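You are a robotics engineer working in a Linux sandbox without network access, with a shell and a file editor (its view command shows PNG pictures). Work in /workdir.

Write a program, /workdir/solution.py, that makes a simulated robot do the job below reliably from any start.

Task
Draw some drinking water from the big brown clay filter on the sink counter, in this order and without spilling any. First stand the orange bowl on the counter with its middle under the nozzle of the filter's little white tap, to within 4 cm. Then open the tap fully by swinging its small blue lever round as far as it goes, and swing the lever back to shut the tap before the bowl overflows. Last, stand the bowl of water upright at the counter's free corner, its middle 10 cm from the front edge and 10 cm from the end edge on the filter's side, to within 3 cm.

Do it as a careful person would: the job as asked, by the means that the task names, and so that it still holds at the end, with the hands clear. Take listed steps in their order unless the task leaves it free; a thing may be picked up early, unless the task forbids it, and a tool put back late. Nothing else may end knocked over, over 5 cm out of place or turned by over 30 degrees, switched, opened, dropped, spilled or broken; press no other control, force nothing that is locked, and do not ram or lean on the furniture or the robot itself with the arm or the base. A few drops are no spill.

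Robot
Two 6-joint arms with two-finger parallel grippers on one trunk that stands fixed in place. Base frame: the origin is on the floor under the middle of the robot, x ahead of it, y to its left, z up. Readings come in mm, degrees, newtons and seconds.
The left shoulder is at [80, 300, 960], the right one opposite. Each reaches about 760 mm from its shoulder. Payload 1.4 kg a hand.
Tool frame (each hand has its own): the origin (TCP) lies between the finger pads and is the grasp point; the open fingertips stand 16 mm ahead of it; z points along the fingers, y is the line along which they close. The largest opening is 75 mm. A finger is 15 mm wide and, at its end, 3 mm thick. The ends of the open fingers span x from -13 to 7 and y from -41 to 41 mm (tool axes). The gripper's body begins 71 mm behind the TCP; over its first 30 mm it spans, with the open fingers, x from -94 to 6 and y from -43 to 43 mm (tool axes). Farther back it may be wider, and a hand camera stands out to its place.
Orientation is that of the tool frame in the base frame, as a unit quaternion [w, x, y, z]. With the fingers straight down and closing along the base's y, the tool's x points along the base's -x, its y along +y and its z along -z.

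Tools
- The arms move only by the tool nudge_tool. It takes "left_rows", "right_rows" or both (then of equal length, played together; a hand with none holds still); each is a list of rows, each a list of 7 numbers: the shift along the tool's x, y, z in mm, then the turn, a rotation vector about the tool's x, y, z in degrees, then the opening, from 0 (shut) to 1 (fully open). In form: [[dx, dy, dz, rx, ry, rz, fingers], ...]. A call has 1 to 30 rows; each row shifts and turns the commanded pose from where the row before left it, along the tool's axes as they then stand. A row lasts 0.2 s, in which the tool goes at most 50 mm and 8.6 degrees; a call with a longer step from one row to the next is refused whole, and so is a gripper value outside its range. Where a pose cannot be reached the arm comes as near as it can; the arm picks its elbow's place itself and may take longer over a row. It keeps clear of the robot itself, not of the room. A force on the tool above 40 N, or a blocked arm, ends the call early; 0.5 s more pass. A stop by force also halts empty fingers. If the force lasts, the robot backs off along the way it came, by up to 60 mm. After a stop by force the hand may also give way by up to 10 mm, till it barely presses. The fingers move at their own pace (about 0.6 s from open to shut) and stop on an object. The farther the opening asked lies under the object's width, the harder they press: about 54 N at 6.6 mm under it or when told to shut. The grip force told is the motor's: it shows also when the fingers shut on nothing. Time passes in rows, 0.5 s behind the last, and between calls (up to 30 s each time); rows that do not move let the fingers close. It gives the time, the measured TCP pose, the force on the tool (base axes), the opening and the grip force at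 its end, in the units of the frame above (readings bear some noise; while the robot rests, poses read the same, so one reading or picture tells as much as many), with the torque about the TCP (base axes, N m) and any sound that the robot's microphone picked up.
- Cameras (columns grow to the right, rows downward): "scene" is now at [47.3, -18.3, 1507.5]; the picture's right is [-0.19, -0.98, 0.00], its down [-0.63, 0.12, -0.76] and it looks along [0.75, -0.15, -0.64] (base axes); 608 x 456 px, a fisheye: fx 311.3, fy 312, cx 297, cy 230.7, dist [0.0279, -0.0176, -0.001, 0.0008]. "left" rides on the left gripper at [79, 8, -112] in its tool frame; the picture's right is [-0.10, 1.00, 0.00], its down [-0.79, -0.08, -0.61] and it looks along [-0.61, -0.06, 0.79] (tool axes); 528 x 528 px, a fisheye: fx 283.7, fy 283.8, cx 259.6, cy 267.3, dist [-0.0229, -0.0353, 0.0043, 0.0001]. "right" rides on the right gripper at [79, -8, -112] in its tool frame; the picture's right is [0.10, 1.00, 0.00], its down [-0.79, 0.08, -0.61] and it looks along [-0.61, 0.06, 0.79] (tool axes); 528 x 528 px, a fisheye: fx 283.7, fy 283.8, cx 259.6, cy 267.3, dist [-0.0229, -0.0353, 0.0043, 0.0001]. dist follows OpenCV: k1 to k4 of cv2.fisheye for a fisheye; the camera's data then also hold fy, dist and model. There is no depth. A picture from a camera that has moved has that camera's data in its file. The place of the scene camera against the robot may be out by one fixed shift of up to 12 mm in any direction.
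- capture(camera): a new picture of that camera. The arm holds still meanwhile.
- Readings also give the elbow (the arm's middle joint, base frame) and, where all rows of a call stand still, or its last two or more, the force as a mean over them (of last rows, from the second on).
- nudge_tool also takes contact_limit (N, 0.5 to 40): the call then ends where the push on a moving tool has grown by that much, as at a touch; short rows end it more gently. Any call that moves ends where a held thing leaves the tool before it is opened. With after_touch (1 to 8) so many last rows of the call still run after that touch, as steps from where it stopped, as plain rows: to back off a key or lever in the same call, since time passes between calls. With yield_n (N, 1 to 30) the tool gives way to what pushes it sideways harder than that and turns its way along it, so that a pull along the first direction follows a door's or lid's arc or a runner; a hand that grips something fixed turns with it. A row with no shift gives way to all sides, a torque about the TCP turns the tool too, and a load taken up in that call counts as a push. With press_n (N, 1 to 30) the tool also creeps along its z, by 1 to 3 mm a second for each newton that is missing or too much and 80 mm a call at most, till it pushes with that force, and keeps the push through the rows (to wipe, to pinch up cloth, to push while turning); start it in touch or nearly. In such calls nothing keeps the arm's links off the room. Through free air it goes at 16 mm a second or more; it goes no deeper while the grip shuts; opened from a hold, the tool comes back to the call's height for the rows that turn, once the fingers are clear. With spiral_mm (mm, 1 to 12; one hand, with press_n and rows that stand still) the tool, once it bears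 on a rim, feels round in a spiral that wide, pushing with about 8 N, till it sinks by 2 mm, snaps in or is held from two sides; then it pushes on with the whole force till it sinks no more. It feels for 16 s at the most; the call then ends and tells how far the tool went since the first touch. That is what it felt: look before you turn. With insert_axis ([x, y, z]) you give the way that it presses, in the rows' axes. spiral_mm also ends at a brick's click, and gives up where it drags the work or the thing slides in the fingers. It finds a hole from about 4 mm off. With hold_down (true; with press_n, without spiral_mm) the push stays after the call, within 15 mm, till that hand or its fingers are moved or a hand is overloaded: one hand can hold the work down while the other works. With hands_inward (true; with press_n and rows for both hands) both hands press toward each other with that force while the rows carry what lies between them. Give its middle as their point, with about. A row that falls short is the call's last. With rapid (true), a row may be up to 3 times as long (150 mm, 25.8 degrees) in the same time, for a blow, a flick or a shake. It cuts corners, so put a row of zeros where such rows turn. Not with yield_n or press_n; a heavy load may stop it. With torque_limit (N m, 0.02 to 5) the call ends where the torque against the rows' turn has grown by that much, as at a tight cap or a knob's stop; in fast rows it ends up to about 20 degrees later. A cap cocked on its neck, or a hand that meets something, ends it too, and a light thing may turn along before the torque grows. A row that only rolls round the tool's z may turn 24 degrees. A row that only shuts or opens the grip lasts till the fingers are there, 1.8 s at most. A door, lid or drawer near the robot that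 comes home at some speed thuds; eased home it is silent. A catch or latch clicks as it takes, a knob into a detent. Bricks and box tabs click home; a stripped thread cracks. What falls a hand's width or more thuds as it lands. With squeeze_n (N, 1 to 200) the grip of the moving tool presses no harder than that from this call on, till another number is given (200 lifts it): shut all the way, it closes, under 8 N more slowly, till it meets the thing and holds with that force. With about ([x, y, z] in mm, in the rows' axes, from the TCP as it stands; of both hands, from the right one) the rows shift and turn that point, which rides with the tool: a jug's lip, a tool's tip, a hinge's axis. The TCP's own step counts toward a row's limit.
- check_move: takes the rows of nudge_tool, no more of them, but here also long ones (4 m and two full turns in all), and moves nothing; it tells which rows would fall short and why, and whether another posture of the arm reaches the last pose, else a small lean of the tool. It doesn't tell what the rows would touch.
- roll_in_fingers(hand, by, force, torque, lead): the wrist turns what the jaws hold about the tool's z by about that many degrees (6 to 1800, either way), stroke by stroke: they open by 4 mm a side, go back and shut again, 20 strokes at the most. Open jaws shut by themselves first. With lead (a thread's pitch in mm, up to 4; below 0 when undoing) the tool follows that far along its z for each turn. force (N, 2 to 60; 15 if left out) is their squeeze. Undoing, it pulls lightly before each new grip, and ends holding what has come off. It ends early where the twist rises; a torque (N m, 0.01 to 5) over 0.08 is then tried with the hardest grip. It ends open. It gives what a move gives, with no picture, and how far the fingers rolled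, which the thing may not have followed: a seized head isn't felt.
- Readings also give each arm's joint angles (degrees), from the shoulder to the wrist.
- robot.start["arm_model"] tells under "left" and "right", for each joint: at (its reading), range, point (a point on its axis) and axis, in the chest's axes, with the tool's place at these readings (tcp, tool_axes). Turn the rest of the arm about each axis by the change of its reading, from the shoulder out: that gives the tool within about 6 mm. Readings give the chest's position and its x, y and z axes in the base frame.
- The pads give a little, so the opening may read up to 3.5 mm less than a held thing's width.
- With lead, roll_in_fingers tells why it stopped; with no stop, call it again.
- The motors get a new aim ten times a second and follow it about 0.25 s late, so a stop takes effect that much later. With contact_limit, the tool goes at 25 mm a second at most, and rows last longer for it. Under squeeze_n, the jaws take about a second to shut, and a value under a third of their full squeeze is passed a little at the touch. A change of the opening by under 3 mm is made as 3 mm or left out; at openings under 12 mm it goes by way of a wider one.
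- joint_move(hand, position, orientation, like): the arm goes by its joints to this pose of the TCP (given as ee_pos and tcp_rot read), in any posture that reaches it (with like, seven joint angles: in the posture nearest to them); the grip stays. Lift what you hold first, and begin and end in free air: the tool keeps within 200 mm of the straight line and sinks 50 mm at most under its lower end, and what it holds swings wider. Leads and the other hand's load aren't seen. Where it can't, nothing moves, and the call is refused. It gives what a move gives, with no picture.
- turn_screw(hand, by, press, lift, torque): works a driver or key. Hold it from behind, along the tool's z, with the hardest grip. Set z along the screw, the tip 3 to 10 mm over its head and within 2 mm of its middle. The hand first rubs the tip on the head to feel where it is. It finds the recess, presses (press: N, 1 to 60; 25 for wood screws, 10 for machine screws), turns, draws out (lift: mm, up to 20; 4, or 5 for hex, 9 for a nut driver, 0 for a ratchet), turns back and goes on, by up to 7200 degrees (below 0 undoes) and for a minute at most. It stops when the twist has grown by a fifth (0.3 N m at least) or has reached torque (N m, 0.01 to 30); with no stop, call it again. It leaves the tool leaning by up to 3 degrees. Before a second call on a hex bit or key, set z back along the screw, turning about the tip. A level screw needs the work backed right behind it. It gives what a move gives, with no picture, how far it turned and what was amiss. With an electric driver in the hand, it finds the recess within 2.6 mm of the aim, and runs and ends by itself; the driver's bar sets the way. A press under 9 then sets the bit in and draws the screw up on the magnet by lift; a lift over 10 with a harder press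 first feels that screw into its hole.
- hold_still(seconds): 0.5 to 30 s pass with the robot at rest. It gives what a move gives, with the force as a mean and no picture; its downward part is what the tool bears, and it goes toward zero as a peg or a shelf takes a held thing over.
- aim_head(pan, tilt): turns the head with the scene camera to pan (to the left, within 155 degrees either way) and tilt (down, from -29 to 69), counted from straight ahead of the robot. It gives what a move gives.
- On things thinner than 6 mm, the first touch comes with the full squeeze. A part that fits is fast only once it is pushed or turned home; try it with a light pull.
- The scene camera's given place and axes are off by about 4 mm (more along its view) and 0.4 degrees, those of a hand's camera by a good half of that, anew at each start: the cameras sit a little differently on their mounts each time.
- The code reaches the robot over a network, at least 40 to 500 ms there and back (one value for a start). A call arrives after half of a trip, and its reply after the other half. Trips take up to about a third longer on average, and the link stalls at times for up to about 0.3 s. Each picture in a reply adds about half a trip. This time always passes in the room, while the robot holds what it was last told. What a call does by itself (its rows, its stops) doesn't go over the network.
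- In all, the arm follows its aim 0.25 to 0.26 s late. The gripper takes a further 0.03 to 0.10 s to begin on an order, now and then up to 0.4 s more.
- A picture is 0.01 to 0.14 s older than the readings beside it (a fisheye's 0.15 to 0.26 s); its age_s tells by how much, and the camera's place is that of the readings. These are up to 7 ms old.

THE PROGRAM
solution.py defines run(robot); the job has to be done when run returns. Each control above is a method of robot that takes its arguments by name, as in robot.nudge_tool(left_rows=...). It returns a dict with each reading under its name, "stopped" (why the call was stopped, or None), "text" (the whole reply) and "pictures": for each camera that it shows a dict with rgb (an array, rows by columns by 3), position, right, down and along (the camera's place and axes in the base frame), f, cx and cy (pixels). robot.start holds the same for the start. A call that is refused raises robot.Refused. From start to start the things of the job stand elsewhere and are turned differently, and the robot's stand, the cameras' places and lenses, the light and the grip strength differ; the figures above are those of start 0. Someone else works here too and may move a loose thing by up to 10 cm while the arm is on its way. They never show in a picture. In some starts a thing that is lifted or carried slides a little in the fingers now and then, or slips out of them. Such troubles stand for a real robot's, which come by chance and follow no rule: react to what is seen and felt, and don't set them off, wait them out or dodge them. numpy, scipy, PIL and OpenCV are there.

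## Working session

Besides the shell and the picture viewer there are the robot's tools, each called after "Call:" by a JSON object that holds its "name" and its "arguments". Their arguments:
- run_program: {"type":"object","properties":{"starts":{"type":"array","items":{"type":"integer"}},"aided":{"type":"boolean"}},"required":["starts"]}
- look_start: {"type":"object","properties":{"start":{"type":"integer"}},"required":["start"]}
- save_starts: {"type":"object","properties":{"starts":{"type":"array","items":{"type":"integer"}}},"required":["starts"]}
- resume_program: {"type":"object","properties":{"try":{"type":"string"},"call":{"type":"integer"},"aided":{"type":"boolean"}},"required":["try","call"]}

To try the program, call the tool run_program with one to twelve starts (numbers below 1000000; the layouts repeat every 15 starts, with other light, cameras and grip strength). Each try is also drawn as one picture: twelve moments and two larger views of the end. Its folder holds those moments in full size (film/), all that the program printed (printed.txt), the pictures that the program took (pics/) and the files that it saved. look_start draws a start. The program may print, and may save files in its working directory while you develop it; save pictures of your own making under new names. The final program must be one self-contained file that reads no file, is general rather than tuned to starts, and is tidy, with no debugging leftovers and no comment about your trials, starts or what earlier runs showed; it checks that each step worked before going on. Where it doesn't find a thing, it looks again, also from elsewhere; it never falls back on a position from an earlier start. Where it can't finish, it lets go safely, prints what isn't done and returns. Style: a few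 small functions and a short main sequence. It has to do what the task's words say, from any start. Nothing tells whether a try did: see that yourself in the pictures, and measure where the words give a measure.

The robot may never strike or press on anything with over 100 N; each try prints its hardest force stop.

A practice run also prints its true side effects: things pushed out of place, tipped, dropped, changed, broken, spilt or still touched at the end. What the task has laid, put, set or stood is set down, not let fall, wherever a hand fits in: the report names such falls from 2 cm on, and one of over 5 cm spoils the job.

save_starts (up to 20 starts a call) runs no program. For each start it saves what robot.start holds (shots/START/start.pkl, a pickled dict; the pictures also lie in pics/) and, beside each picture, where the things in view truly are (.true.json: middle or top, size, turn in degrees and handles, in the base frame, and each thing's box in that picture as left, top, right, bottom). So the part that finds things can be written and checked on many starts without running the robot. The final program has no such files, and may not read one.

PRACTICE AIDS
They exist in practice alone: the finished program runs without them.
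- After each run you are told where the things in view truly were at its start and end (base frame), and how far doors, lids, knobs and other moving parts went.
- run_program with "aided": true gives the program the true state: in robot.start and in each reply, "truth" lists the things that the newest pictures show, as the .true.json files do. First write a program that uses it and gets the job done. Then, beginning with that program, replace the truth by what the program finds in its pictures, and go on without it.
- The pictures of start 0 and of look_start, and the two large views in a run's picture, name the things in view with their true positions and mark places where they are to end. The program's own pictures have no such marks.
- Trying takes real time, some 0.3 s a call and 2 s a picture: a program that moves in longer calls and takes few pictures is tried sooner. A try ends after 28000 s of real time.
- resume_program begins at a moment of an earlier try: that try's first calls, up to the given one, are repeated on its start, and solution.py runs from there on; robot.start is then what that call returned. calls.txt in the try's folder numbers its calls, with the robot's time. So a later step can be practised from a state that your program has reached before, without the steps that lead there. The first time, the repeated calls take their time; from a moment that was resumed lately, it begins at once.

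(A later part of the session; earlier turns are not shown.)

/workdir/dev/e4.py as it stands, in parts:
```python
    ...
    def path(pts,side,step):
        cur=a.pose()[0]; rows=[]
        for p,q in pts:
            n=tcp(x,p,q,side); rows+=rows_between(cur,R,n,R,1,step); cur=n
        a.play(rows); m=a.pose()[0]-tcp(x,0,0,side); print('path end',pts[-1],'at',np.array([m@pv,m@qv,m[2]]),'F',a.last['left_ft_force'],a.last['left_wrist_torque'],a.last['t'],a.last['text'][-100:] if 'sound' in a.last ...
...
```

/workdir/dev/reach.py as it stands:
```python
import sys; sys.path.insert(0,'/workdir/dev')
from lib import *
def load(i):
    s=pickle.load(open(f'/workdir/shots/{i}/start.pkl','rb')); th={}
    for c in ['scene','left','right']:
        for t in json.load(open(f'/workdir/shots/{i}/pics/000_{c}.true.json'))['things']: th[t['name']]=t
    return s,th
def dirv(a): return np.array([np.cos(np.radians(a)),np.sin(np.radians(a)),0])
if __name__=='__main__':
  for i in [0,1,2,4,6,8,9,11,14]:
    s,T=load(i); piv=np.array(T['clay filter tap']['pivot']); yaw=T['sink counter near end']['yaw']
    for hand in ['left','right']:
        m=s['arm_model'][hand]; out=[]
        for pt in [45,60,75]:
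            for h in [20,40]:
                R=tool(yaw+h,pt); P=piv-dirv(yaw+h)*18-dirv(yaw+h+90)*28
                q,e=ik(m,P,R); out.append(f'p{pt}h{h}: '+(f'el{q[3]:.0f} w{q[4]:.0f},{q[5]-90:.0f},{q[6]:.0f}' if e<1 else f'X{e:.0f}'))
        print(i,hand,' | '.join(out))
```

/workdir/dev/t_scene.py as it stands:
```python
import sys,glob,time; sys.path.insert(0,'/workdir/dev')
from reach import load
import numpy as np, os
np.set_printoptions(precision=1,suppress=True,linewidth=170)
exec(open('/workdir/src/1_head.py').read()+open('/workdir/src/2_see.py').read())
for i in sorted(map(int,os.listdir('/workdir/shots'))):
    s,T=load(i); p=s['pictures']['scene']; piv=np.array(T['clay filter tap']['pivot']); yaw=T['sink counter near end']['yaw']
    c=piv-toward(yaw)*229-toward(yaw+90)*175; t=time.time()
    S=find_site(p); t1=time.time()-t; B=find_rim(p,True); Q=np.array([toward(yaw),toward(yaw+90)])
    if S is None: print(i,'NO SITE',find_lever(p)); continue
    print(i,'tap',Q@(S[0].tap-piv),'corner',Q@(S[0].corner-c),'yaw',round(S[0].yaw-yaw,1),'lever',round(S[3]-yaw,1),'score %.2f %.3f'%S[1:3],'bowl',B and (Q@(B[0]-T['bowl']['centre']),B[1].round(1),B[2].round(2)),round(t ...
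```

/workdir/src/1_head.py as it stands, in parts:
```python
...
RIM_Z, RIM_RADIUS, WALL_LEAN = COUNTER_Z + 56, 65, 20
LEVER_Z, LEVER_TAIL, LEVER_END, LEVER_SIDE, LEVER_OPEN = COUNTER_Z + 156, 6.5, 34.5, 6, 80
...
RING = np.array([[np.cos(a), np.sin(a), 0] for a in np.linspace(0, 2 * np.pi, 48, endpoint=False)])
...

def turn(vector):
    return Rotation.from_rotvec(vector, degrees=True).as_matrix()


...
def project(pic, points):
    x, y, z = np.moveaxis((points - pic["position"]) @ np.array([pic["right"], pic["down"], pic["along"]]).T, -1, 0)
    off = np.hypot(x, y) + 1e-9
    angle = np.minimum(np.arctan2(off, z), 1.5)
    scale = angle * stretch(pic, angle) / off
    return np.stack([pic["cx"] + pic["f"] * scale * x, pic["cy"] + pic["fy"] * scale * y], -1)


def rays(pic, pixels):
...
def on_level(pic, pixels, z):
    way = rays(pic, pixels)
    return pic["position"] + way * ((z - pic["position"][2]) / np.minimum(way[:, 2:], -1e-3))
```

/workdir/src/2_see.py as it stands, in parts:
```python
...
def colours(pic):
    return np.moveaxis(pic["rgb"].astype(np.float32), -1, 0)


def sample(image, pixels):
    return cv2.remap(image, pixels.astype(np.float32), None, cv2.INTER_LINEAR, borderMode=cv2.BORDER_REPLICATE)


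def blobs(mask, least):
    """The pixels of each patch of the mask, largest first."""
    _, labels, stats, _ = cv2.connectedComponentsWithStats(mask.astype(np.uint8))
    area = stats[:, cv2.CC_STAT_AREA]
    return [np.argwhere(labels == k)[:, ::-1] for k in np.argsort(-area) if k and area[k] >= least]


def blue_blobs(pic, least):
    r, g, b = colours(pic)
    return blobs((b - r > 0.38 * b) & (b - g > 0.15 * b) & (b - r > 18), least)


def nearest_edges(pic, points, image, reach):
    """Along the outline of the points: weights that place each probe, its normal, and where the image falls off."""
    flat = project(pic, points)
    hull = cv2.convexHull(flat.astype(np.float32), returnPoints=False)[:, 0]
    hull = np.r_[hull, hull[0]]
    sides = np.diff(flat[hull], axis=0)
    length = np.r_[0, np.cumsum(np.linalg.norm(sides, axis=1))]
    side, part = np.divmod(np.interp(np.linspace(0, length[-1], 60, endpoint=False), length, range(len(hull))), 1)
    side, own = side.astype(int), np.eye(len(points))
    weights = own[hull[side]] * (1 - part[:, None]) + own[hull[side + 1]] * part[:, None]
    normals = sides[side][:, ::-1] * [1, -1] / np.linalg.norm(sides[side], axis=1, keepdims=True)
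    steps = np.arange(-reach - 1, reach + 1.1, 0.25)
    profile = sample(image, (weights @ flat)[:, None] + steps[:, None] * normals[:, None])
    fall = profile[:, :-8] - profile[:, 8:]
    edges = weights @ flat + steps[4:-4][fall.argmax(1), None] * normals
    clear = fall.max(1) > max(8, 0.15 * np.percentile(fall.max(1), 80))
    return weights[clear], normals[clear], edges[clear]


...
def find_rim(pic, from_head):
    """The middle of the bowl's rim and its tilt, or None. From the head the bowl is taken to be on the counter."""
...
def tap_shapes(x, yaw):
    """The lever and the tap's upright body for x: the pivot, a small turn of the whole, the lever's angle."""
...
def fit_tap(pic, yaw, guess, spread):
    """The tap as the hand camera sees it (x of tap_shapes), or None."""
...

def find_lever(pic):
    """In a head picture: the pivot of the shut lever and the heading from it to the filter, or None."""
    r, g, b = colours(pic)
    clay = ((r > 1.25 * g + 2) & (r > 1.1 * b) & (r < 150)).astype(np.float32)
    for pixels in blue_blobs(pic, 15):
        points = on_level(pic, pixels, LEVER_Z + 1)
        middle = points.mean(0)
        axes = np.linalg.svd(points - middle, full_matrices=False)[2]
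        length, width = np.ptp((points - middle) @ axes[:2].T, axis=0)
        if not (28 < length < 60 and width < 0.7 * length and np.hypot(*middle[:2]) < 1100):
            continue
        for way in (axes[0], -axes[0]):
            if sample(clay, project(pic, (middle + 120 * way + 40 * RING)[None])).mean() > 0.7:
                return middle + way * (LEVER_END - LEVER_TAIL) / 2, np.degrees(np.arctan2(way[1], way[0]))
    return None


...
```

View /tmp/m.png

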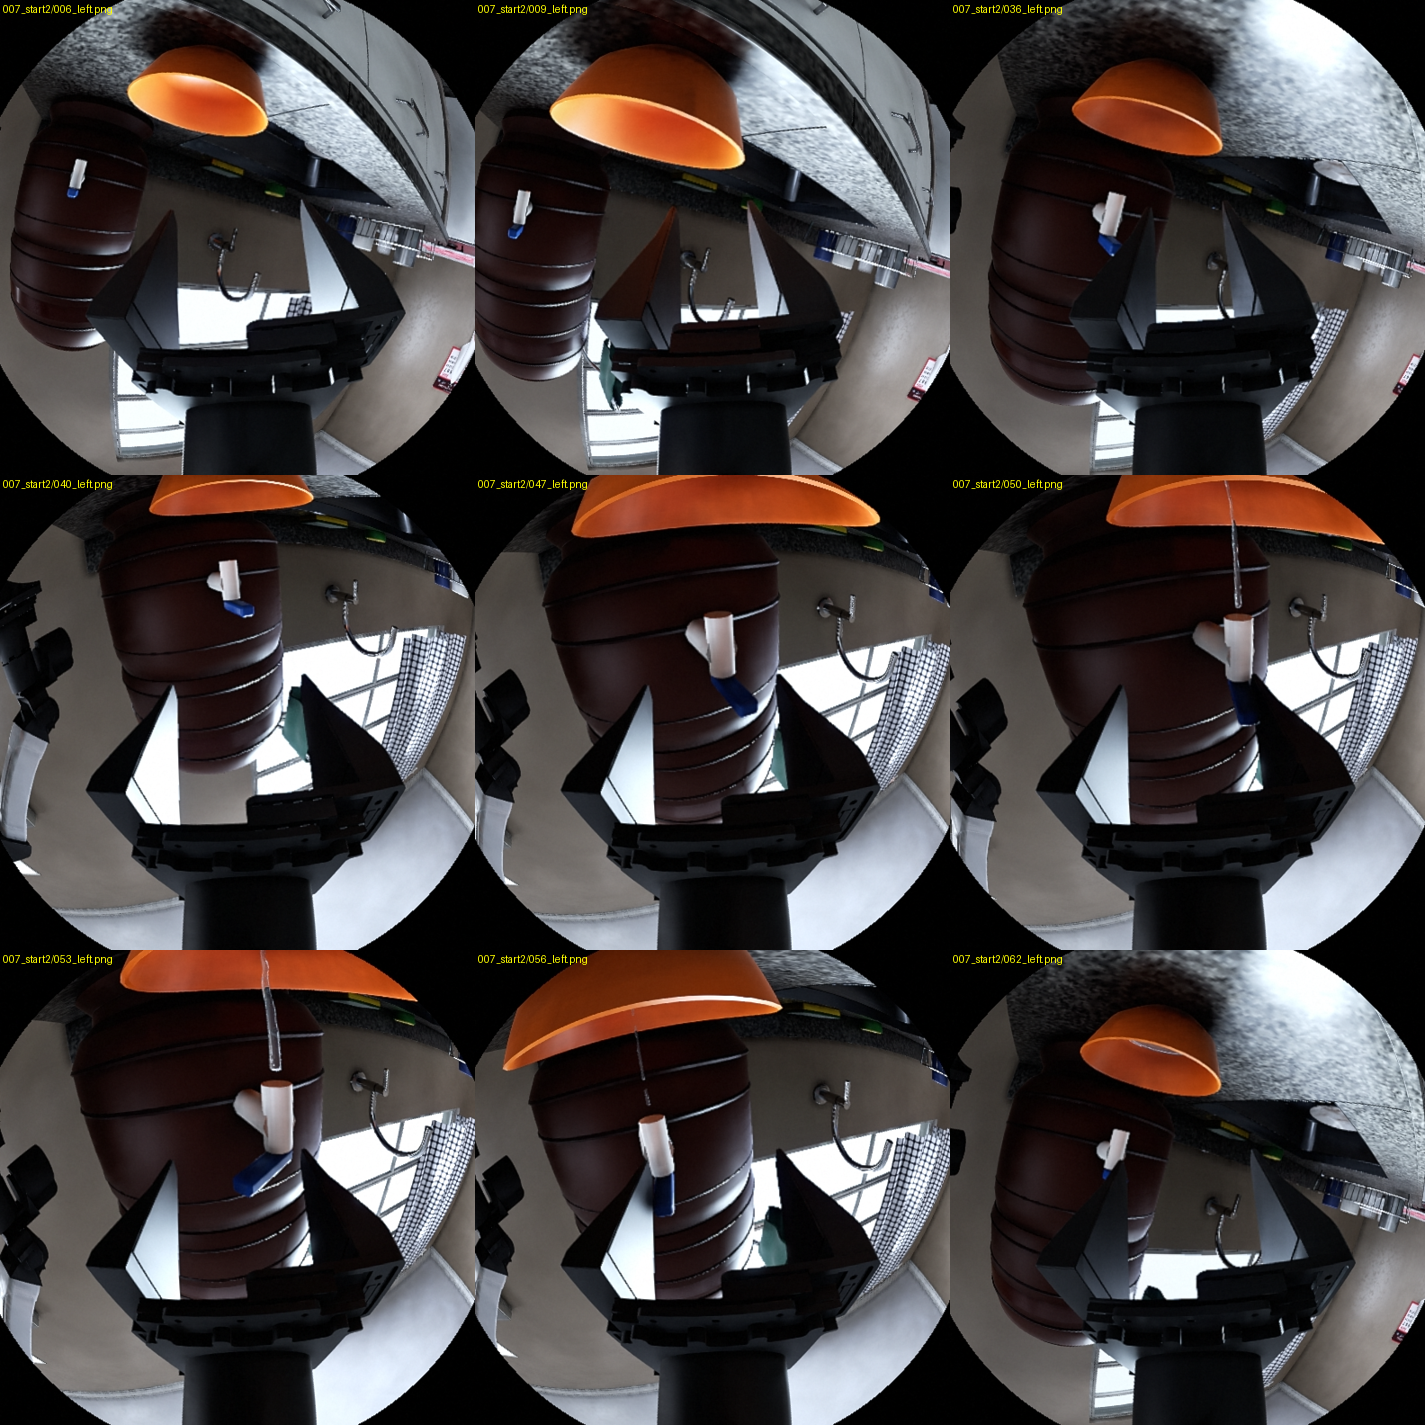

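```bash
cd /workdir; cat > dev/t_hand.py <<'E'
import sys,glob,time,pickle; sys.path.insert(0,'/workdir/dev')
import numpy as np, os
from PIL import Image
np.set_printoptions(precision=1,suppress=True,linewidth=170)
exec(open('/workdir/src/1_head.py').read()+open('/workdir/src/2_see.py').read())
def tr(r,n):
    for t in r.get('truth',[]):
        if t['name']==n: return t
ims=[]
def draw(p,shapes,txt):
    im=cv2.resize(p['rgb'],None,fx=3,fy=3,interpolation=cv2.INTER_CUBIC).copy(); A=[]
    for s in shapes:
        h=cv2.convexHull(((project(p,s)+.5)*3-.5).astype(np.int32)); cv2.polylines(im,[h],True,(0,255,0),1); A.append(h[:,0])
    A=np.concatenate(A); c=(A.min(0)+A.max(0))//2; w=int(np.ptp(A,axis=0).max()*.65)+10
    im=cv2.resize(cv2.getRectSubPix(im,(2*w,2*w),(float(c[0]),float(c[1]))),(300,300),interpolation=cv2.INTER_AREA); cv2.putText(im,txt,(2,12),0,.4,(255,255,0)); ims.append(im)
for f in sorted(glob.glob('runs/00[3-7]*/snap*.pkl')):
    s=pickle.load(open(f,'rb')); r=s['reply']
    if s['cam']!='left': continue
    p=r['pictures']['left']; B=tr(r,'bowl'); T=tr(r,'clay filter tap'); yaw=0 if 'start11' in f else -45
    t=time.time(); x=find_rim(p,False); t1=time.time()-t; out=f"{f[5:]} {s['tag']:5s}"
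    if x is not None and B: out+=f" rim err {x[0]-B['centre']-[0,0,28]} tilt {x[1]:.1f} m {x[2]:.2f} {t1:.2f}s"
    else: out+=' no rim'
    if x is not None and sys.argv[1]=='rim': draw(p,[x[0]+65*RING],f[5:])
    if T:
        t=time.time(); x,m=fit_tap(p,yaw,np.r_[T['pivot'],0,0,0,T['now']],[30,30,30,4,4,4,.3 if T['now']==0 else 20]); t1=time.time()-t
        if x is not None:
            out+=f" | tap {x[:3]-T['pivot']} rot {x[3:6]} ang {x[6]:.1f}/{T['now']} m {m:.2f} d {np.linalg.norm(x[:3]-p['position']):.0f} {t1:.2f}s"
            if sys.argv[1]=='tap': draw(p,tap_shapes(x,yaw),f[5:])
    print(out)
while len(ims)%6: ims.append(ims[0]*0)
Image.fromarray(np.vstack([np.hstack(ims[i:i+6]) for i in range(0,len(ims),6)])).save('/tmp/m.png')
E
python3 dev/t_hand.py tap
```

```text
005_start11/snap02.pkl bowl  rim err [-26.6   3.4 -41.8] tilt 8.2 m 1.00 0.02s | tap [-17.1   3.3 -60.2] rot [ 1.5 11.3 -6.5] ang -0.0/0.0 m 0.78 d 305 0.03s
005_start11/snap03.pkl bowl  rim err [ 4.1 -2.4  2.6] tilt 2.9 m 0.98 0.02s | tap [ 2.5 -1.9 -1.4] rot [ 0.2  4.7 -2. ] ang -0.0/0.0 m 0.83 d 298 0.03s
005_start11/snap04.pkl bowl  no rim | tap [ -8.    3.2 -17.4] rot [-2.1  2.4 -2.7] ang -0.0/0.0 m 0.89 d 325 0.03s
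005_start11/snap05.pkl bowl  rim err [ 28.6 -17.3 -17.9] tilt 1.6 m 0.68 0.02s | tap [ -6.9   3.6 -22. ] rot [-2.6  0.2 -3.9] ang -0.0/0.0 m 0.71 d 378 0.03s
005_start11/snap06.pkl tap   no rim | tap [ 12.8  -1.8 -11.7] rot [ 1.   3.1 -1.7] ang -0.0/0.0 m 0.88 d 246 0.04s
005_start11/snap07.pkl tap   no rim | tap [ 13.9   0.3 -10.2] rot [ 2.2  0.3 -1.2] ang -0.0/0.0 m 0.70 d 211 0.03s
005_start11/snap08.pkl tap   no rim | tap [14.1 -2.5 -8.7] rot [ 2.4 -0.3 -0.1] ang -0.0/0.0 m 0.75 d 200 0.03s
005_start11/snap09.pkl tap   no rim | tap [ 10.    0.9 -11.5] rot [ 1.5  0.  -1.6] ang -0.0/0.0 m 0.76 d 202 0.03s
005_start11/snap10.pkl fingers no rim | tap [  9.4   0.9 -11.6] rot [ 1.3 -0.1 -1.2] ang -0.0/0.0 m 0.79 d 202 0.03s
005_start11/snap11.pkl fingers no rim | tap [ 10.1   1.  -11.7] rot [ 1.5  0.5 -1.4] ang -0.0/0.0 m 0.75 d 202 0.03s
005_start9/snap02.pkl bowl  rim err [ 18.5 -20.6  46.7] tilt 8.0 m 0.88 0.02s | tap [ -3.2 -14.4  59.9] rot [-1.7 -6.9 -2.7] ang -0.0/0.0 m 0.83 d 383 0.03s
005_start9/snap03.pkl bowl  no rim
005_start9/snap04.pkl bowl  rim err [-4.2 -8.6 32.6] tilt 9.0 m 0.88 0.02s | tap [-10.2 -34.3  57.4] rot [-5.4 -5.8  1.2] ang 0.0/0.0 m 0.71 d 363 0.03s
005_start9/snap05.pkl bowl  rim err [-22.1   3.5 -10.1] tilt 15.9 m 0.75 0.02s
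005_start9/snap06.pkl tap   no rim | tap [ -7.8 -13.3  37.5] rot [-2.8 -4.5 -0.9] ang -0.0/0.0 m 0.80 d 240 0.03s
005_start9/snap07.pkl tap   no rim | tap [-1.7 -8.5 34.8] rot [-1.  -2.2 -1.7] ang -0.0/0.0 m 0.82 d 210 0.03s
005_start9/snap08.pkl tap   no rim | tap [ -3.6 -10.6  34.1] rot [-1.4 -2.2 -1.9] ang 0.0/0.0 m 0.77 d 203 0.03s
005_start9/snap09.pkl tap   no rim | tap [-6.5 -7.3 35.7] rot [-2.2 -4.4 -1.2] ang -0.0/0.0 m 0.80 d 205 0.03s
005_start9/snap10.pkl fingers no rim | tap [-8.6 -5.3 34. ] rot [-6.  -9.  -0.4] ang -0.0/0.0 m 0.71 d 201 0.03s
005_start9/snap11.pkl fingers no rim | tap [-4.9 -9.1 35.6] rot [-1.4 -3.8 -1.5] ang -0.0/0.0 m 0.82 d 207 0.03s
006_start9/snap01.pkl bowl  rim err [  3.  -13.6  21.9] tilt 4.8 m 0.85 0.02s | tap [-18.7  -3.2  25.8] rot [-2.2 -5.8 -3. ] ang -0.0/0.0 m 0.88 d 368 0.03s
006_start9/snap02.pkl bowl  rim err [  3.8 -12.6  21.7] tilt 5.3 m 0.90 0.02s | tap [-21.8   3.8  25.9] rot [-3.2 -6.6 -3.6] ang -0.0/0.0 m 0.84 d 361 0.03s
006_start9/snap03.pkl bowl  rim err [  4.  -12.7  21.6] tilt 5.3 m 0.92 0.02s | tap [-21.6   3.5  25.6] rot [-2.9 -6.5 -3.6] ang -0.0/0.0 m 0.80 d 361 0.03s
006_start9/snap04.pkl bowl  rim err [ 2.5 -9.5 17.6] tilt 4.8 m 0.93 0.02s | tap [-16.   -3.5  21.8] rot [-2.4 -5.  -2.7] ang -0.0/0.0 m 0.77 d 324 0.03s
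006_start9/snap05.pkl bowl  rim err [ 2.8 -8.5 17.7] tilt 4.9 m 0.90 0.02s | tap [-16.1  -2.1  21.9] rot [-2.  -5.3 -2.5] ang -0.0/0.0 m 0.76 d 323 0.03s
006_start9/snap06.pkl bowl  no rim | tap [-16.8   6.8  19.4] rot [-12.8 -10.6 -18. ] ang -0.0/0.0 m 0.60 d 310 0.05s
006_start9/snap07.pkl       rim err [-22.6 -25.7  13.4] tilt 5.1 m 0.63 0.03s
006_start9/snap08.pkl       no rim
006_start9/snap10.pkl       no rim
006_start9/snap12.pkl       no rim | tap [-13.  -12.6  27.2] rot [-2.9 -5.9 -1.6] ang -0.0/0.0 m 0.82 d 269 0.03s
006_start9/snap14.pkl       rim err [  69.5 -114.9   48.1] tilt 8.0 m 0.92 0.02s | tap [ -8.6 -12.7  24.9] rot [ 0.9 -0.6 -2.8] ang -0.0/0.0 m 0.85 d 206 0.04s
006_start9/snap24.pkl       rim err [  87.3 -110.1   63.9] tilt 12.1 m 0.77 0.02s | tap [-10.9  -6.2  33. ] rot [-10.2 -11.9  -0.4] ang -0.0/0.0 m 0.73 d 210 0.04s
006_start9/snap26.pkl bowl  rim err [ 39.9 -96.2  35.6] tilt 4.9 m 0.75 0.02s | tap [-11.8  -7.7  32.9] rot [-15.2  -1.7  -0.7] ang -0.0/0.0 m 0.61 d 232 0.03s
007_start2/snap01.pkl bowl  rim err [-1.1 -5.2 -5.2] tilt 0.9 m 0.88 0.02s | tap [-12.3   3.6  -1.5] rot [-1.5 -0.4 -1.4] ang -0.0/0.0 m 0.90 d 348 0.03s
007_start2/snap02.pkl bowl  rim err [-0.9 -2.8 -4.5] tilt 1.0 m 0.83 0.02s | tap [-7.   0.9 -1.9] rot [-0.5 -0.  -1.4] ang -0.0/0.0 m 0.87 d 314 0.03s
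007_start2/snap04.pkl bowl  rim err [-1.  -3.5 -6. ] tilt 0.4 m 0.82 0.02s | tap [-1.8 -0.8 -3.7] rot [-2.  -2.9  4.8] ang 0.0/0.0 m 0.74 d 236 0.03s
007_start2/snap05.pkl tap   rim err [-0.6 -3.8 -4.8] tilt 0.4 m 0.82 0.02s | tap [-2.5 -0.5 -2.8] rot [-2.9 -4.3  6.3] ang 0.0/0.0 m 0.74 d 235 0.03s
007_start2/snap06.pkl tap   rim err [ 4.  -3.4 -4.2] tilt 1.1 m 0.92 0.02s | tap [ 0.4 -0.2 -2.9] rot [-0.9 -1.9 -0.6] ang 0.0/0.0 m 0.82 d 240 0.03s
007_start2/snap07.pkl tap   no rim | tap [ 7.6  0.2 -1.9] rot [ 1.5  0.7 -2.2] ang -0.0/0.0 m 0.82 d 205 0.03s
007_start2/snap08.pkl tap   no rim | tap [13.  -0.8  2.7] rot [ 2.9  5.4 -4.4] ang -0.0/0.0 m 0.67 d 171 0.03s
007_start2/snap10.pkl tap   no rim | tap [11.1 -3.5 -0.5] rot [ 4.4 13.3  3.1] ang 17.3/25.0 m 0.50 d 167 0.04s
007_start2/snap12.pkl tap   no rim | tap [13.1  1.1  1. ] rot [ 3.  11.  -0.4] ang 66.6/60.3 m 0.65 d 156 0.04s
007_start2/snap13.pkl tap   no rim | tap [ 7.7  2.7 -2.8] rot [ 4.8  5.9 -0.1] ang 11.1/10.8 m 0.71 d 177 0.04s
007_start2/snap15.pkl tap   rim err [ 5.9 -3.5 -2.7] tilt 2.3 m 0.60 0.02s | tap [ 7.4 -3.   0.4] rot [ 1.1  0.7 -2.5] ang -0.0/-0.0 m 0.77 d 212 0.03s
007_start2/snap16.pkl       rim err [ 0.1 -1.1 -5.1] tilt 0.5 m 0.82 0.02s | tap [-0.1  0.7 -3.2] rot [-3.3 -5.5 -1.7] ang -0.0/-0.0 m 0.54 d 245 0.05s
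```

View /tmp/m.png

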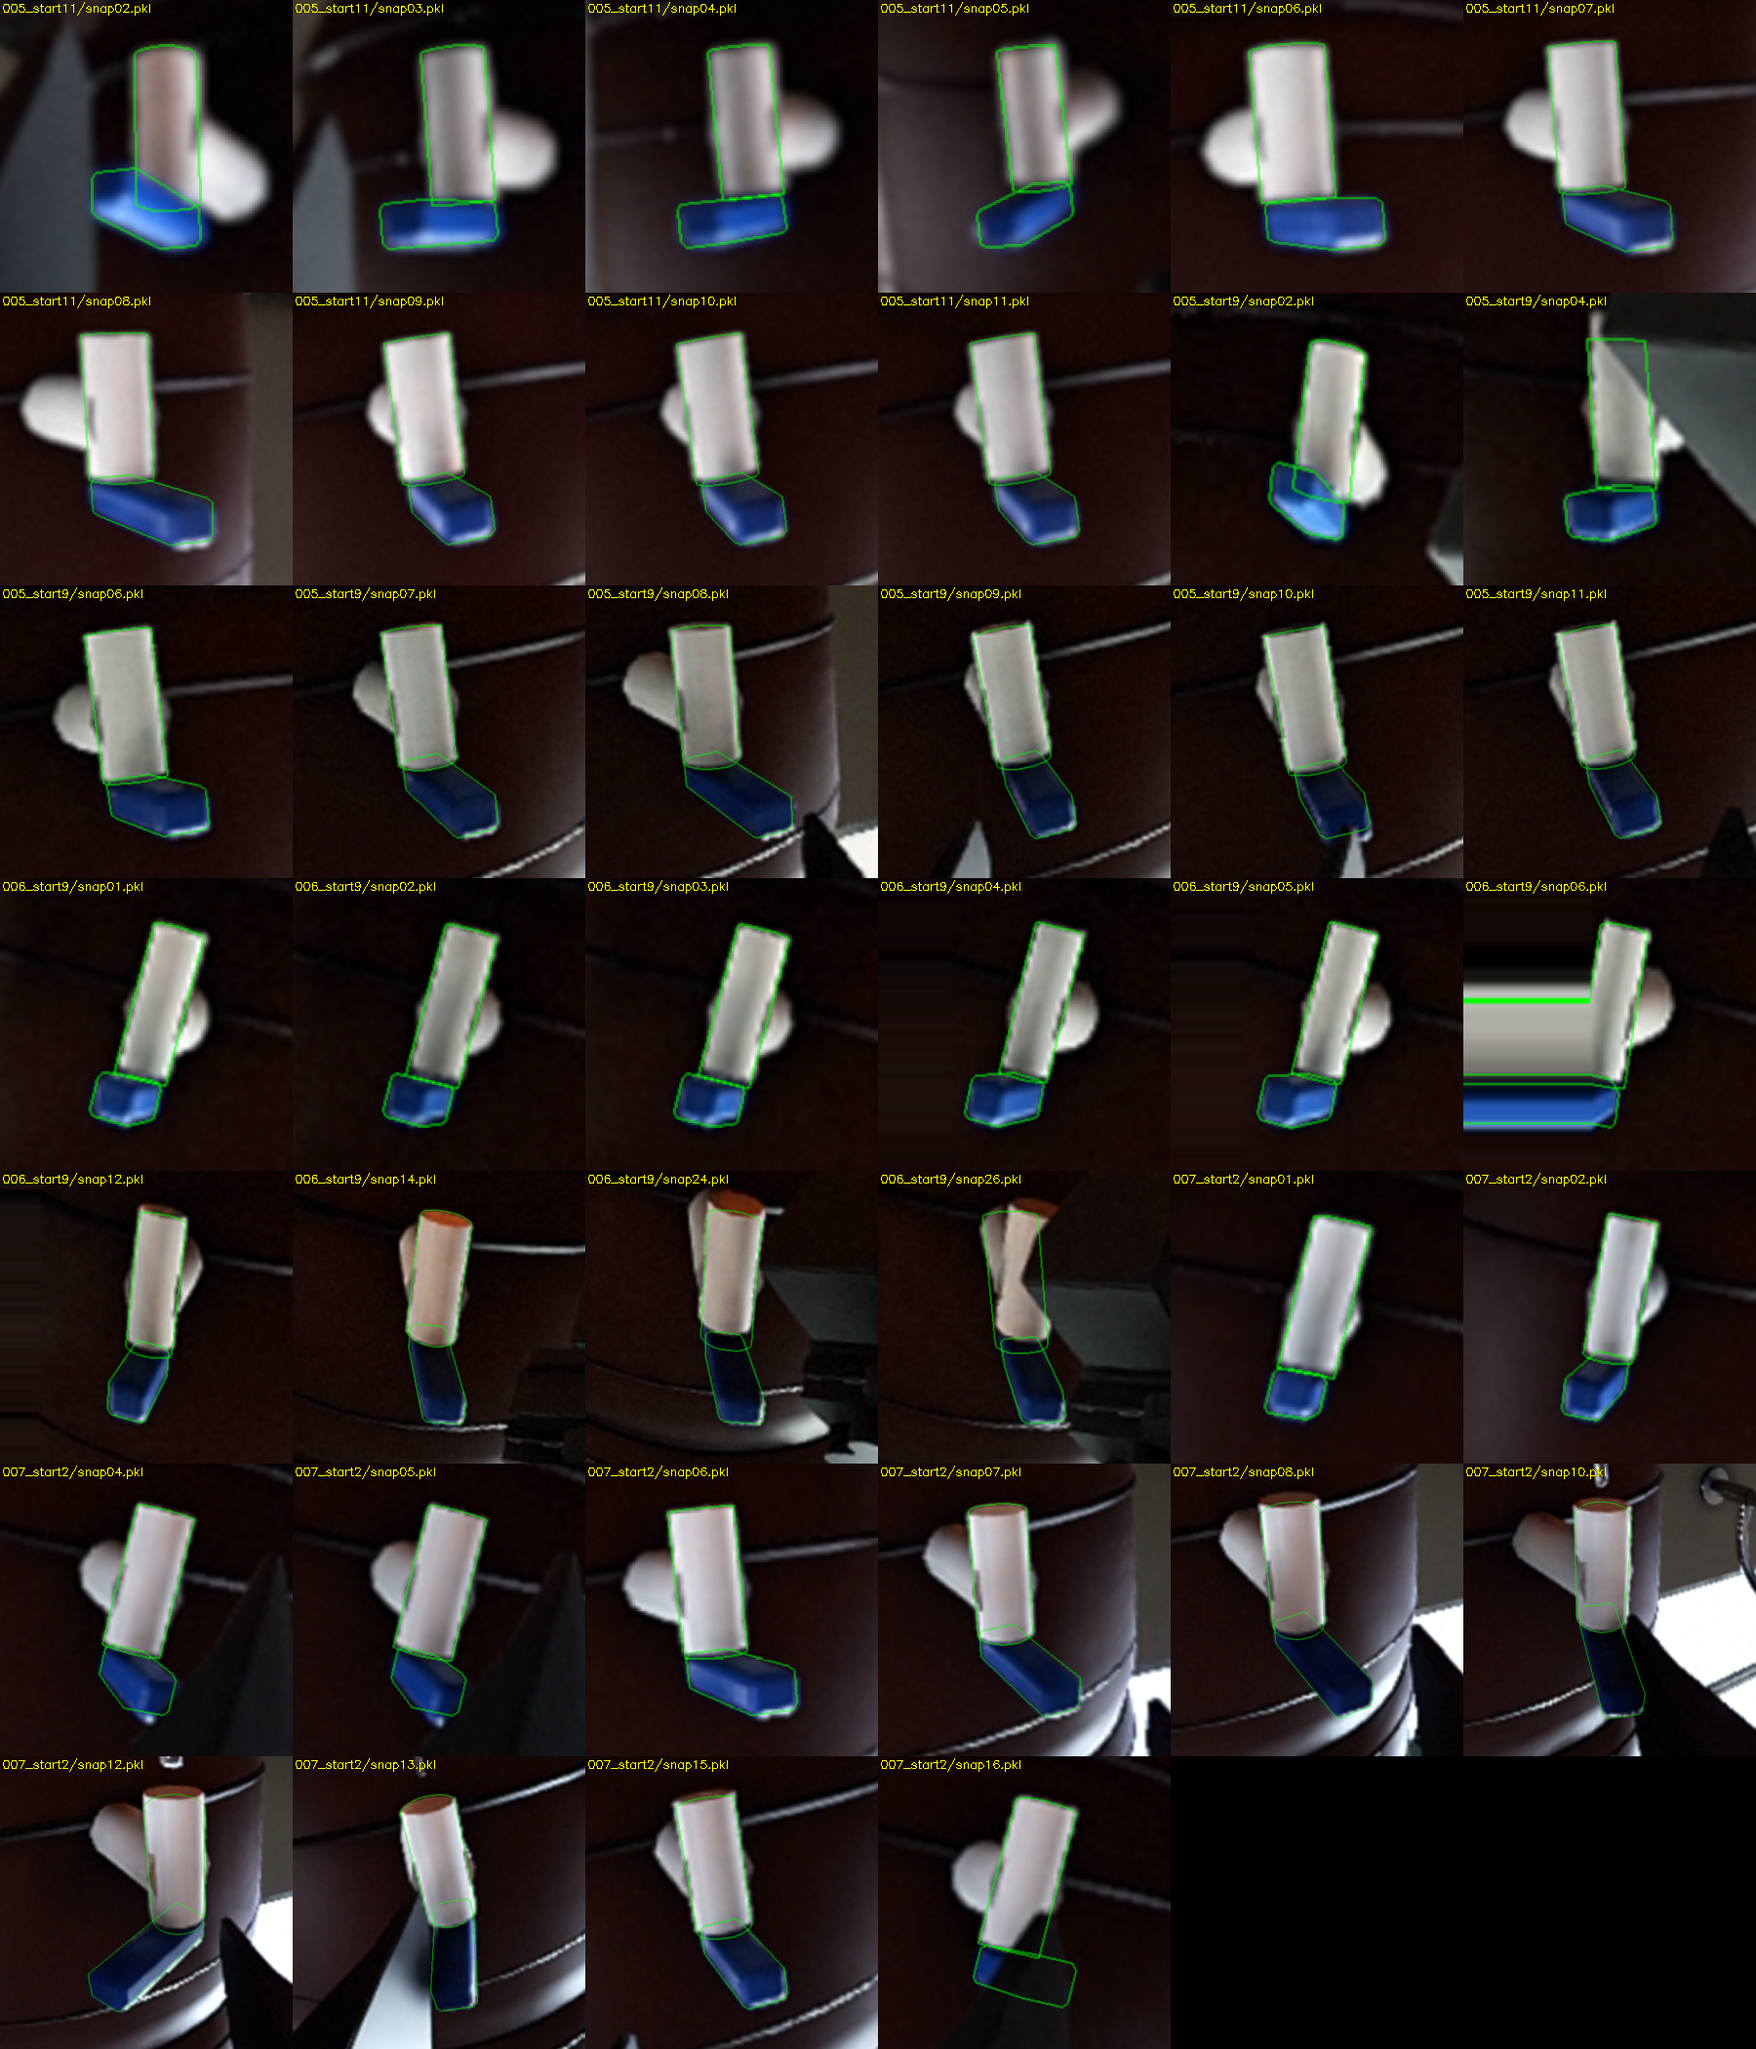

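```bash
cd /workdir; python3 - <<'E'
s=open('src/2_see.py').read()
a=s.index('def nearest_edges'); b=s.index('def find_lever')
new='''def silhouette(pic, points):
    """The order of those points that make the outline of a convex shape."""
    return cv2.convexHull(project(pic, points).astype(np.float32), returnPoints=False)[:, 0]


def nearest_edges(pic, points, order, image, reach):
    """Probes round an outline: the weights that place them, their normals, and where the image falls off there."""
    flat, order = project(pic, points), np.r_[order, order[0]]
    sides = np.diff(flat[order], axis=0)
    outward = np.sign(cv2.contourArea(flat[order].astype(np.float32), oriented=True)) * np.array([1, -1])
    length = np.r_[0, np.cumsum(np.linalg.norm(sides, axis=1))]
    side, part = np.divmod(np.interp(np.arange(PROBES) * length[-1] / PROBES, length, range(len(order))), 1)
    side, own = side.astype(int), np.eye(len(points))
    weights = own[order[side]] * (1 - part[:, None]) + own[order[side + 1]] * part[:, None]
    normals = sides[side][:, ::-1] * outward / np.linalg.norm(sides[side], axis=1, keepdims=True)
    steps = np.arange(-reach - 1, reach + 1.1, 0.25)
    profile = sample(image, (weights @ flat)[:, None] + steps[:, None] * normals[:, None])
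    fall = profile[:, :-8] - profile[:, 8:]
    edges = weights @ flat + steps[4:-4][fall.argmax(1), None] * normals
    clear = fall.max(1) > max(8, 0.15 * np.percentile(fall.max(1), 80))
    return weights[clear], normals[clear], edges[clear]


def fit_outlines(pic, parts, start, spread, reaches):
    """Fits x so that each part (points(x), their order, image) lies on its image's edges; gives x and the match."""
    x = np.array(start, float)
    for reach in reaches:
        found = [(points, *nearest_edges(pic, points(x), order(points(x)), image, reach))
                 for points, order, image in parts]

        def misfit(x):
            return np.concatenate([((project(pic, weights @ points(x)) - edges) * normals).sum(1)
                                   for points, weights, normals, edges in found])

        weight = 1 / np.sqrt(1 + (misfit(x) * 2.5 / reach) ** 2)
        for _ in range(3):
            x = least_squares(lambda x: np.r_[weight * misfit(x), (x - start) / spread], x, max_nfev=4).x
            weight = 1 / np.sqrt(1 + (misfit(x) * 5 / reach) ** 2)
    return x, np.sum(np.abs(misfit(x)) < 1.2) / (PROBES * len(parts))


def as_given(points):
    return np.arange(len(points))


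def find_rim(pic, from_head):
    """The middle of the bowl's rim, or None. From the head the bowl is taken to stand on the counter."""
    r, g, b = colours(pic)
    rim = (lambda x: x[:3] + RIM_RADIUS * RING @ turn([*x[3:], 0]).T, as_given, r - b)
    for pixels in blobs((r - b > 75) & (r - b > 0.5 * r) & (g > 0.2 * r) & (g < 0.8 * r), 300)[:2]:
        if from_head:
            middle = on_level(pic, pixels, RIM_Z - 3).mean(0)
            x, match = fit_outlines(pic, [rim], [*middle[:2], RIM_Z, 0, 0], [50, 50, 0.1, 0.1, 0.1], (6, 4, 2))
        else:
            way = rays(pic, pixels)
            across = np.cross(way.mean(0), UP) / np.hypot(*way.mean(0)[:2])
            ends = way[[(way @ across).argmin(), (way @ across).argmax()]]
            middle = pic["position"] + ends.mean(0) * 2 * RIM_RADIUS / np.ptp(ends @ across)
            x, match = fit_outlines(pic, [rim], [*middle, 0, 0], [50, 50, 50, 6, 6], (16, 10, 6, 3, 3))
        if match > 0.55 and abs(x[2] - RIM_Z) < 70:
            return x[:3], np.hypot(*x[3:]), match
    return None


def tap_parts(pic, yaw):
    """The lever and the near side of the tap's body, for x: the pivot, a small turn of the whole, the lever's angle."""
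    r, _, b = colours(pic)
    box = np.array([[u, v, z] for u in (-LEVER_TAIL, LEVER_END) for v in (-LEVER_SIDE, LEVER_SIDE) for z in (-5, 5)])
    box = np.concatenate([box - np.sign(box) * bevel for bevel in 1.2 * (1 - np.eye(3))])

    def lever(x):
        return x[:3] + box @ (turn(x[3:6]) @ turn((yaw + 180 + x[6]) * UP)).T

    def body(x):
        arc = 8 * RING[:25:2] @ turn((heading_of(pic["position"] - x[:3]) - 90) * UP).T
        return x[:3] + np.r_[arc - 43 * UP, arc[::-1] - 5 * UP] @ turn(x[3:6]).T

    return [(lever, lambda points: silhouette(pic, points), 200 * (b - r) / (b + r + 60)),
            (body, as_given, np.minimum(r, b))]


def fit_tap(pic, yaw, guess, spread):
    """The tap as the hand camera sees it (x of tap_parts), or None."""
    parts = tap_parts(pic, yaw)
    way = parts[0][0](guess).mean(0) - pic["position"]
    shifts = [rays(pic, pixels).mean(0) * np.linalg.norm(way) - way for pixels in blue_blobs(pic, 60)]
    best, best_match = None, 0.4
    for shift in [s for s in sorted(shifts, key=np.linalg.norm) if np.linalg.norm(s) < 70][:2]:
        x, match = fit_outlines(pic, parts, guess + np.r_[shift, 0, 0, 0, 0], spread, (12, 8, 5, 3, 2))
        if match > best_match:
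            best, best_match = x, match
    return best, best_match


'''
s=s[:a]+new+s[b:]
s=s.replace("np.degrees(np.arctan2(way[1], way[0]))","heading_of(way)")
open('src/2_see.py','w').write(s)
h=open('src/1_head.py').read()
h=h.replace('''def turn(vector):''','''def heading_of(vector):
    return np.degrees(np.arctan2(vector[1], vector[0]))


def turn(vector):''').replace('''UP = np''','''PROBES = 60
UP = np''')
open('src/1_head.py','w').write(h)
t=open('dev/t_hand.py').read()
t=t.replace("draw(p,tap_shapes(x,yaw),f[5:])","draw(p,[a(x)[o(a(x))] for a,o,_ in tap_parts(p,yaw)],f[5:])").replace("h=cv2.convexHull(((project(p,s)+.5)*3-.5).astype(np.int32))","h=((project(p,s)+.5)*3-.5).round().astype(np.int32)[:,None]").replace("runs/00[3-7]*/snap*.pkl'","runs/'+sys.argv[2]+'/snap*.pkl'")
open('dev/t_hand.py','w').write(t)
E
python3 dev/t_hand.py tap '005*'; python3 dev/t_hand.py tap '007*'; python3 dev/t_scene.py
```

```text
005_start11/snap02.pkl bowl  rim err [-26.5   3.4 -42. ] tilt 8.1 m 1.00 0.05s | tap [-30.6  11.5 -51.4] rot [-1.2  7.1 -0.2] ang -0.0/0.0 m 0.71 d 287 0.08s
005_start11/snap03.pkl bowl  rim err [ 4.2 -2.5  2.6] tilt 2.9 m 0.98 0.04s | tap [-10.8   5.6   2.1] rot [-3.1  1.  -0.8] ang -0.0/0.0 m 0.82 d 282 0.08s
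005_start11/snap04.pkl bowl  no rim | tap [-14.1   6.  -16.5] rot [-2.1  1.5 -1.8] ang -0.0/0.0 m 0.77 d 319 0.07s
005_start11/snap05.pkl bowl  rim err [ 31.  -17.8 -18.5] tilt 1.5 m 0.78 0.04s | tap [-16.7   8.2 -23.1] rot [-3.1 -0.3 -5.5] ang -0.0/0.0 m 0.82 d 367 0.07s
005_start11/snap06.pkl tap   no rim | tap [  6.8  -3.8 -10.7] rot [ 2.   1.5 -3. ] ang -0.0/0.0 m 0.72 d 240 0.07s
005_start11/snap07.pkl tap   no rim | tap [ 11.3  -0.5 -10.3] rot [ 1.2  2.3 -2.2] ang -0.0/0.0 m 0.76 d 208 0.08s
005_start11/snap08.pkl tap   no rim | tap [12.3 -3.2 -8.6] rot [ 2.5 -1.   1.8] ang 0.0/0.0 m 0.68 d 198 0.08s
005_start11/snap09.pkl tap   no rim | tap [  6.6   0.3 -11.5] rot [ 1.5  0.4 -2.3] ang -0.0/0.0 m 0.78 d 198 0.07s
005_start11/snap10.pkl fingers no rim | tap [  4.8   0.2 -11.6] rot [ 1.4 -0.2 -1.8] ang -0.0/0.0 m 0.79 d 197 0.07s
005_start11/snap11.pkl fingers no rim | tap [  5.4   0.4 -11.6] rot [ 1.4  0.1 -1.9] ang -0.0/0.0 m 0.76 d 198 0.07s
005_start9/snap02.pkl bowl  rim err [ 18.6 -20.7  46.6] tilt 8.1 m 0.88 0.03s | tap [-10.1  -0.2  62.1] rot [-5.1 -5.8  1. ] ang 0.0/0.0 m 0.82 d 367 0.08s
005_start9/snap03.pkl bowl  no rim
005_start9/snap04.pkl bowl  rim err [-4.2 -8.6 32.6] tilt 9.0 m 0.88 0.04s | tap [-11.8 -28.3  56.2] rot [-4.3 -2.5  5. ] ang 0.0/0.0 m 0.72 d 357 0.08s
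005_start9/snap05.pkl bowl  rim err [-25.    6.5  -9.5] tilt 15.2 m 0.78 0.04s
005_start9/snap06.pkl tap   no rim | tap [-10.5 -11.9  37.1] rot [-2.4 -4.2 -2.4] ang -0.0/0.0 m 0.74 d 237 0.08s
005_start9/snap07.pkl tap   no rim | tap [-5.2 -6.9 33.2] rot [-1.8 -4.3 -0.2] ang -0.0/0.0 m 0.78 d 206 0.07s
005_start9/snap08.pkl tap   no rim | tap [-7.1 -9.6 32.3] rot [-1.7 -4.  -0.5] ang -0.0/0.0 m 0.80 d 199 0.08s
005_start9/snap09.pkl tap   no rim | tap [-10.   -4.7  33.2] rot [-2.  -4.4 -0.9] ang -0.0/0.0 m 0.75 d 200 0.07s
005_start9/snap10.pkl fingers no rim | tap [-7.7 -6.3 33.6] rot [-3.3 -6.   0.1] ang -0.0/0.0 m 0.79 d 202 0.07s
005_start9/snap11.pkl fingers no rim | tap [-9.5 -5.4 33. ] rot [-2.4 -5.1 -1. ] ang -0.0/0.0 m 0.70 d 200 0.07s
007_start2/snap01.pkl bowl  rim err [-0.3 -5.9 -5.6] tilt 0.9 m 0.85 0.04s | tap [-14.7   7.7  -1.6] rot [-0.9  1.9  2.1] ang 0.0/0.0 m 0.84 d 343 0.07s
007_start2/snap02.pkl bowl  rim err [-0.5 -2.7 -4.6] tilt 0.9 m 0.78 0.04s | tap [-14.2  12.   -3.1] rot [-2.4 -0.7 -0.1] ang -0.0/0.0 m 0.86 d 301 0.07s
007_start2/snap04.pkl bowl  rim err [-0.9 -3.6 -6. ] tilt 0.4 m 0.80 0.03s | tap [-4.3  0.5 -3.8] rot [-2.4 -3.6  3.8] ang 0.0/0.0 m 0.72 d 233 0.07s
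007_start2/snap05.pkl tap   rim err [ 0.4 -4.3 -5.1] tilt 0.6 m 0.80 0.03s | tap [-3.2 -0.2 -2.9] rot [-2.2 -3.5  4.5] ang 0.0/0.0 m 0.73 d 235 0.07s
007_start2/snap06.pkl tap   rim err [ 5.1 -3.7 -4.5] tilt 1.1 m 0.80 0.03s | tap [-1.   0.3 -2.9] rot [-1.3 -3.2  0.4] ang 0.0/0.0 m 0.75 d 239 0.07s
007_start2/snap07.pkl tap   rim err [ 0.3 -0.1 -2.8] tilt 1.1 m 0.80 0.04s | tap [ 6.7  0.5 -2. ] rot [ 0.7 -1.6 -0.3] ang -0.0/0.0 m 0.81 d 204 0.07s
007_start2/snap08.pkl tap   no rim | tap [ 7.1  1.8 -2.1] rot [ 1.3  1.2 -1. ] ang -0.0/0.0 m 0.70 d 163 0.08s
007_start2/snap10.pkl tap   rim err [ 4.9 -1.8 -2.9] tilt 0.6 m 0.68 0.04s | tap [-2.6  0.3 -0.4] rot [ -3.  -12.4   0. ] ang 28.5/25.0 m 0.51 d 155 0.08s
007_start2/snap12.pkl tap   no rim | tap [ 6.1  2.9 -4.1] rot [ 1.7  4.5 -0. ] ang 61.0/60.3 m 0.66 d 147 0.08s
007_start2/snap13.pkl tap   no rim | tap [ 4.6  6.1 -2.9] rot [-1.   0.5 -0. ] ang 10.3/10.8 m 0.72 d 173 0.08s
007_start2/snap15.pkl tap   rim err [ 3.5 -1.9 -3.6] tilt 1.0 m 0.80 0.04s | tap [ 1.6  0.7 -2. ] rot [-1.4 -3.4 -0. ] ang -0.0/-0.0 m 0.72 d 205 0.08s
007_start2/snap16.pkl       rim err [-0.3 -0.6 -5. ] tilt 0.5 m 0.82 0.04s | tap [-3.4  0.9 -3. ] rot [-2.  -6.7  2.5] ang 0.0/-0.0 m 0.59 d 243 0.08s
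0 tap [ 2.7 14.3] corner [8.9 9.2] yaw 0.4 lever 9.9 score 1.51 0.027 bowl (array([0.5, 8.9]), np.float64(0.0), np.float64(0.95)) 0.1
1 tap [ 1.7 -3.6] corner [ 8.9 -2.3] yaw 0.1 lever 1.1 score 0.87 0.022 bowl (array([ 0.2, -3.7]), np.float64(0.0), np.float64(0.8)) 0.11
2 tap [ 8.3 10.2] corner [11.   3.1] yaw -0.1 lever 5.9 score 1.48 0.032 bowl (array([4.4, 7.5]), np.float64(0.0), np.float64(1.0)) 0.11
3 tap [ 0.9 11.1] corner [ 4.5 19.9] yaw -1.2 lever 1.8 score 0.58 0.024 bowl (array([-1.4, 13.8]), np.float64(0.0), np.float64(0.67)) 0.1
4 tap [5.5 5.7] corner [6.5 2.3] yaw -0.0 lever 12.5 score 1.22 0.020 bowl (array([ 1.3, -1.1]), np.float64(0.0), np.float64(0.78)) 0.1
5 tap [13.4 13.3] corner [16.2  6.1] yaw 0.6 lever 11.6 score 1.19 0.031 bowl (array([7.7, 7.5]), np.float64(0.0), np.float64(0.88)) 0.1
6 tap [-2.7 -6.2] corner [ 3.3 -2.8] yaw -0.3 lever 12.2 score 1.19 0.024 bowl (array([-4.1, -9.4]), np.float64(0.0), np.float64(0.93)) 0.1
7 tap [12.4 27.3] corner [10.4 14.1] yaw 0.3 lever 11.3 score 0.57 0.017 bowl (array([ 5.3, 23.4]), np.float64(0.0), np.float64(0.63)) 0.1
8 tap [ 9.3 19.7] corner [13.3 17.3] yaw -0.3 lever 0.7 score 0.77 0.028 bowl (array([ 7.1, 16.5]), np.float64(0.0), np.float64(0.98)) 0.1
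9 NO SITE None
10 tap [7.2 6.9] corner [13.6  4.4] yaw 0.5 lever 4.5 score 0.87 0.034 bowl (array([4.8, 4.6]), np.float64(0.0), np.float64(0.95)) 0.1
11 tap [2.9 7.8] corner [13.7 -4.1] yaw 1.8 lever 2.8 score 0.80 0.037 bowl (array([0.9, 3.3]), np.float64(0.0), np.float64(0.9)) 0.1
12 tap [23.7 12.3] corner [25.3  7.1] yaw 0.2 lever 4.7 score 1.15 0.020 bowl (array([19.9,  8. ]), np.float64(0.0), np.float64(0.78)) 0.1
13 tap [16.3  8. ] corner [15.3  2.5] yaw 0.0 lever 10.0 score 1.18 0.035 bowl (array([10.2,  4.5]), np.float64(0.0), np.float64(0.78)) 0.1
14 tap [ 8.9 15. ] corner [7.2 9. ] yaw -0.2 lever 13.3 score 1.22 0.023 bowl (array([2.1, 8.4]), np.float64(0.0), np.float64(0.9)) 0.1
15 tap [15.7 26.1] corner [14.2 21.9] yaw -0.2 lever 8.3 score 1.43 0.036 bowl (array([10.5, 21.1]), np.float64(0.0), np.float64(0.95)) 0.1
16 tap [4.  4.6] corner [10.6  0.9] yaw 1.2 lever 8.2 score 0.73 0.018 bowl (array([-0. ,  3.4]), np.float64(0.0), np.float64(0.87)) 0.1
17 tap [4.1 8.1] corner [3.  2.2] yaw 0.6 lever 12.1 score 1.27 0.033 bowl (array([-4.8,  4.3]), np.float64(0.0), np.float64(1.0)) 0.1
24 tap [2.8 7.4] corner [6.9 3.9] yaw -0.3 lever 7.2 score 1.21 0.030 bowl (array([1.3, 4.3]), np.float64(0.0), np.float64(0.82)) 0.1
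26 tap [19.3 12.4] corner [20.8  3.2] yaw -0.5 lever 2.5 score 0.89 0.037 bowl (array([14.9,  9.9]), np.float64(0.0), np.float64(0.77)) 0.1
41 tap [ 7.7 -3.5] corner [ 14.7 -12.5] yaw 0.0 lever 1.5 score 0.81 0.042 bowl (array([ 5.1, -6.8]), np.float64(0.0), np.float64(0.82)) 0.1
56 tap [15.2 10.9] corner [16.7  1.2] yaw 0.2 lever 3.2 score 0.77 0.030 bowl (array([9.1, 7.5]), np.float64(0.0), np.float64(0.9)) 0.1
1001 tap [ 8.3 11.2] corner [10.8  2.9] yaw -0.2 lever 1.8 score 0.87 0.031 bowl (array([ 3.8, 10. ]), np.float64(0.0), np.float64(0.85)) 0.1
5003 tap [2.7 7.5] corner [6.9 9.1] yaw -0.3 lever 3.7 score 0.88 0.025 bowl (array([-1.1,  6. ]), np.float64(0.0), np.float64(0.95)) 0.1
77777 tap [ 9.3 17. ] corner [ 5.8 13.1] yaw -0.8 lever 9.2 score 1.24 0.036 bowl (array([ 3.1, 15.3]), np.float64(0.0), np.float64(0.73)) 0.1
```

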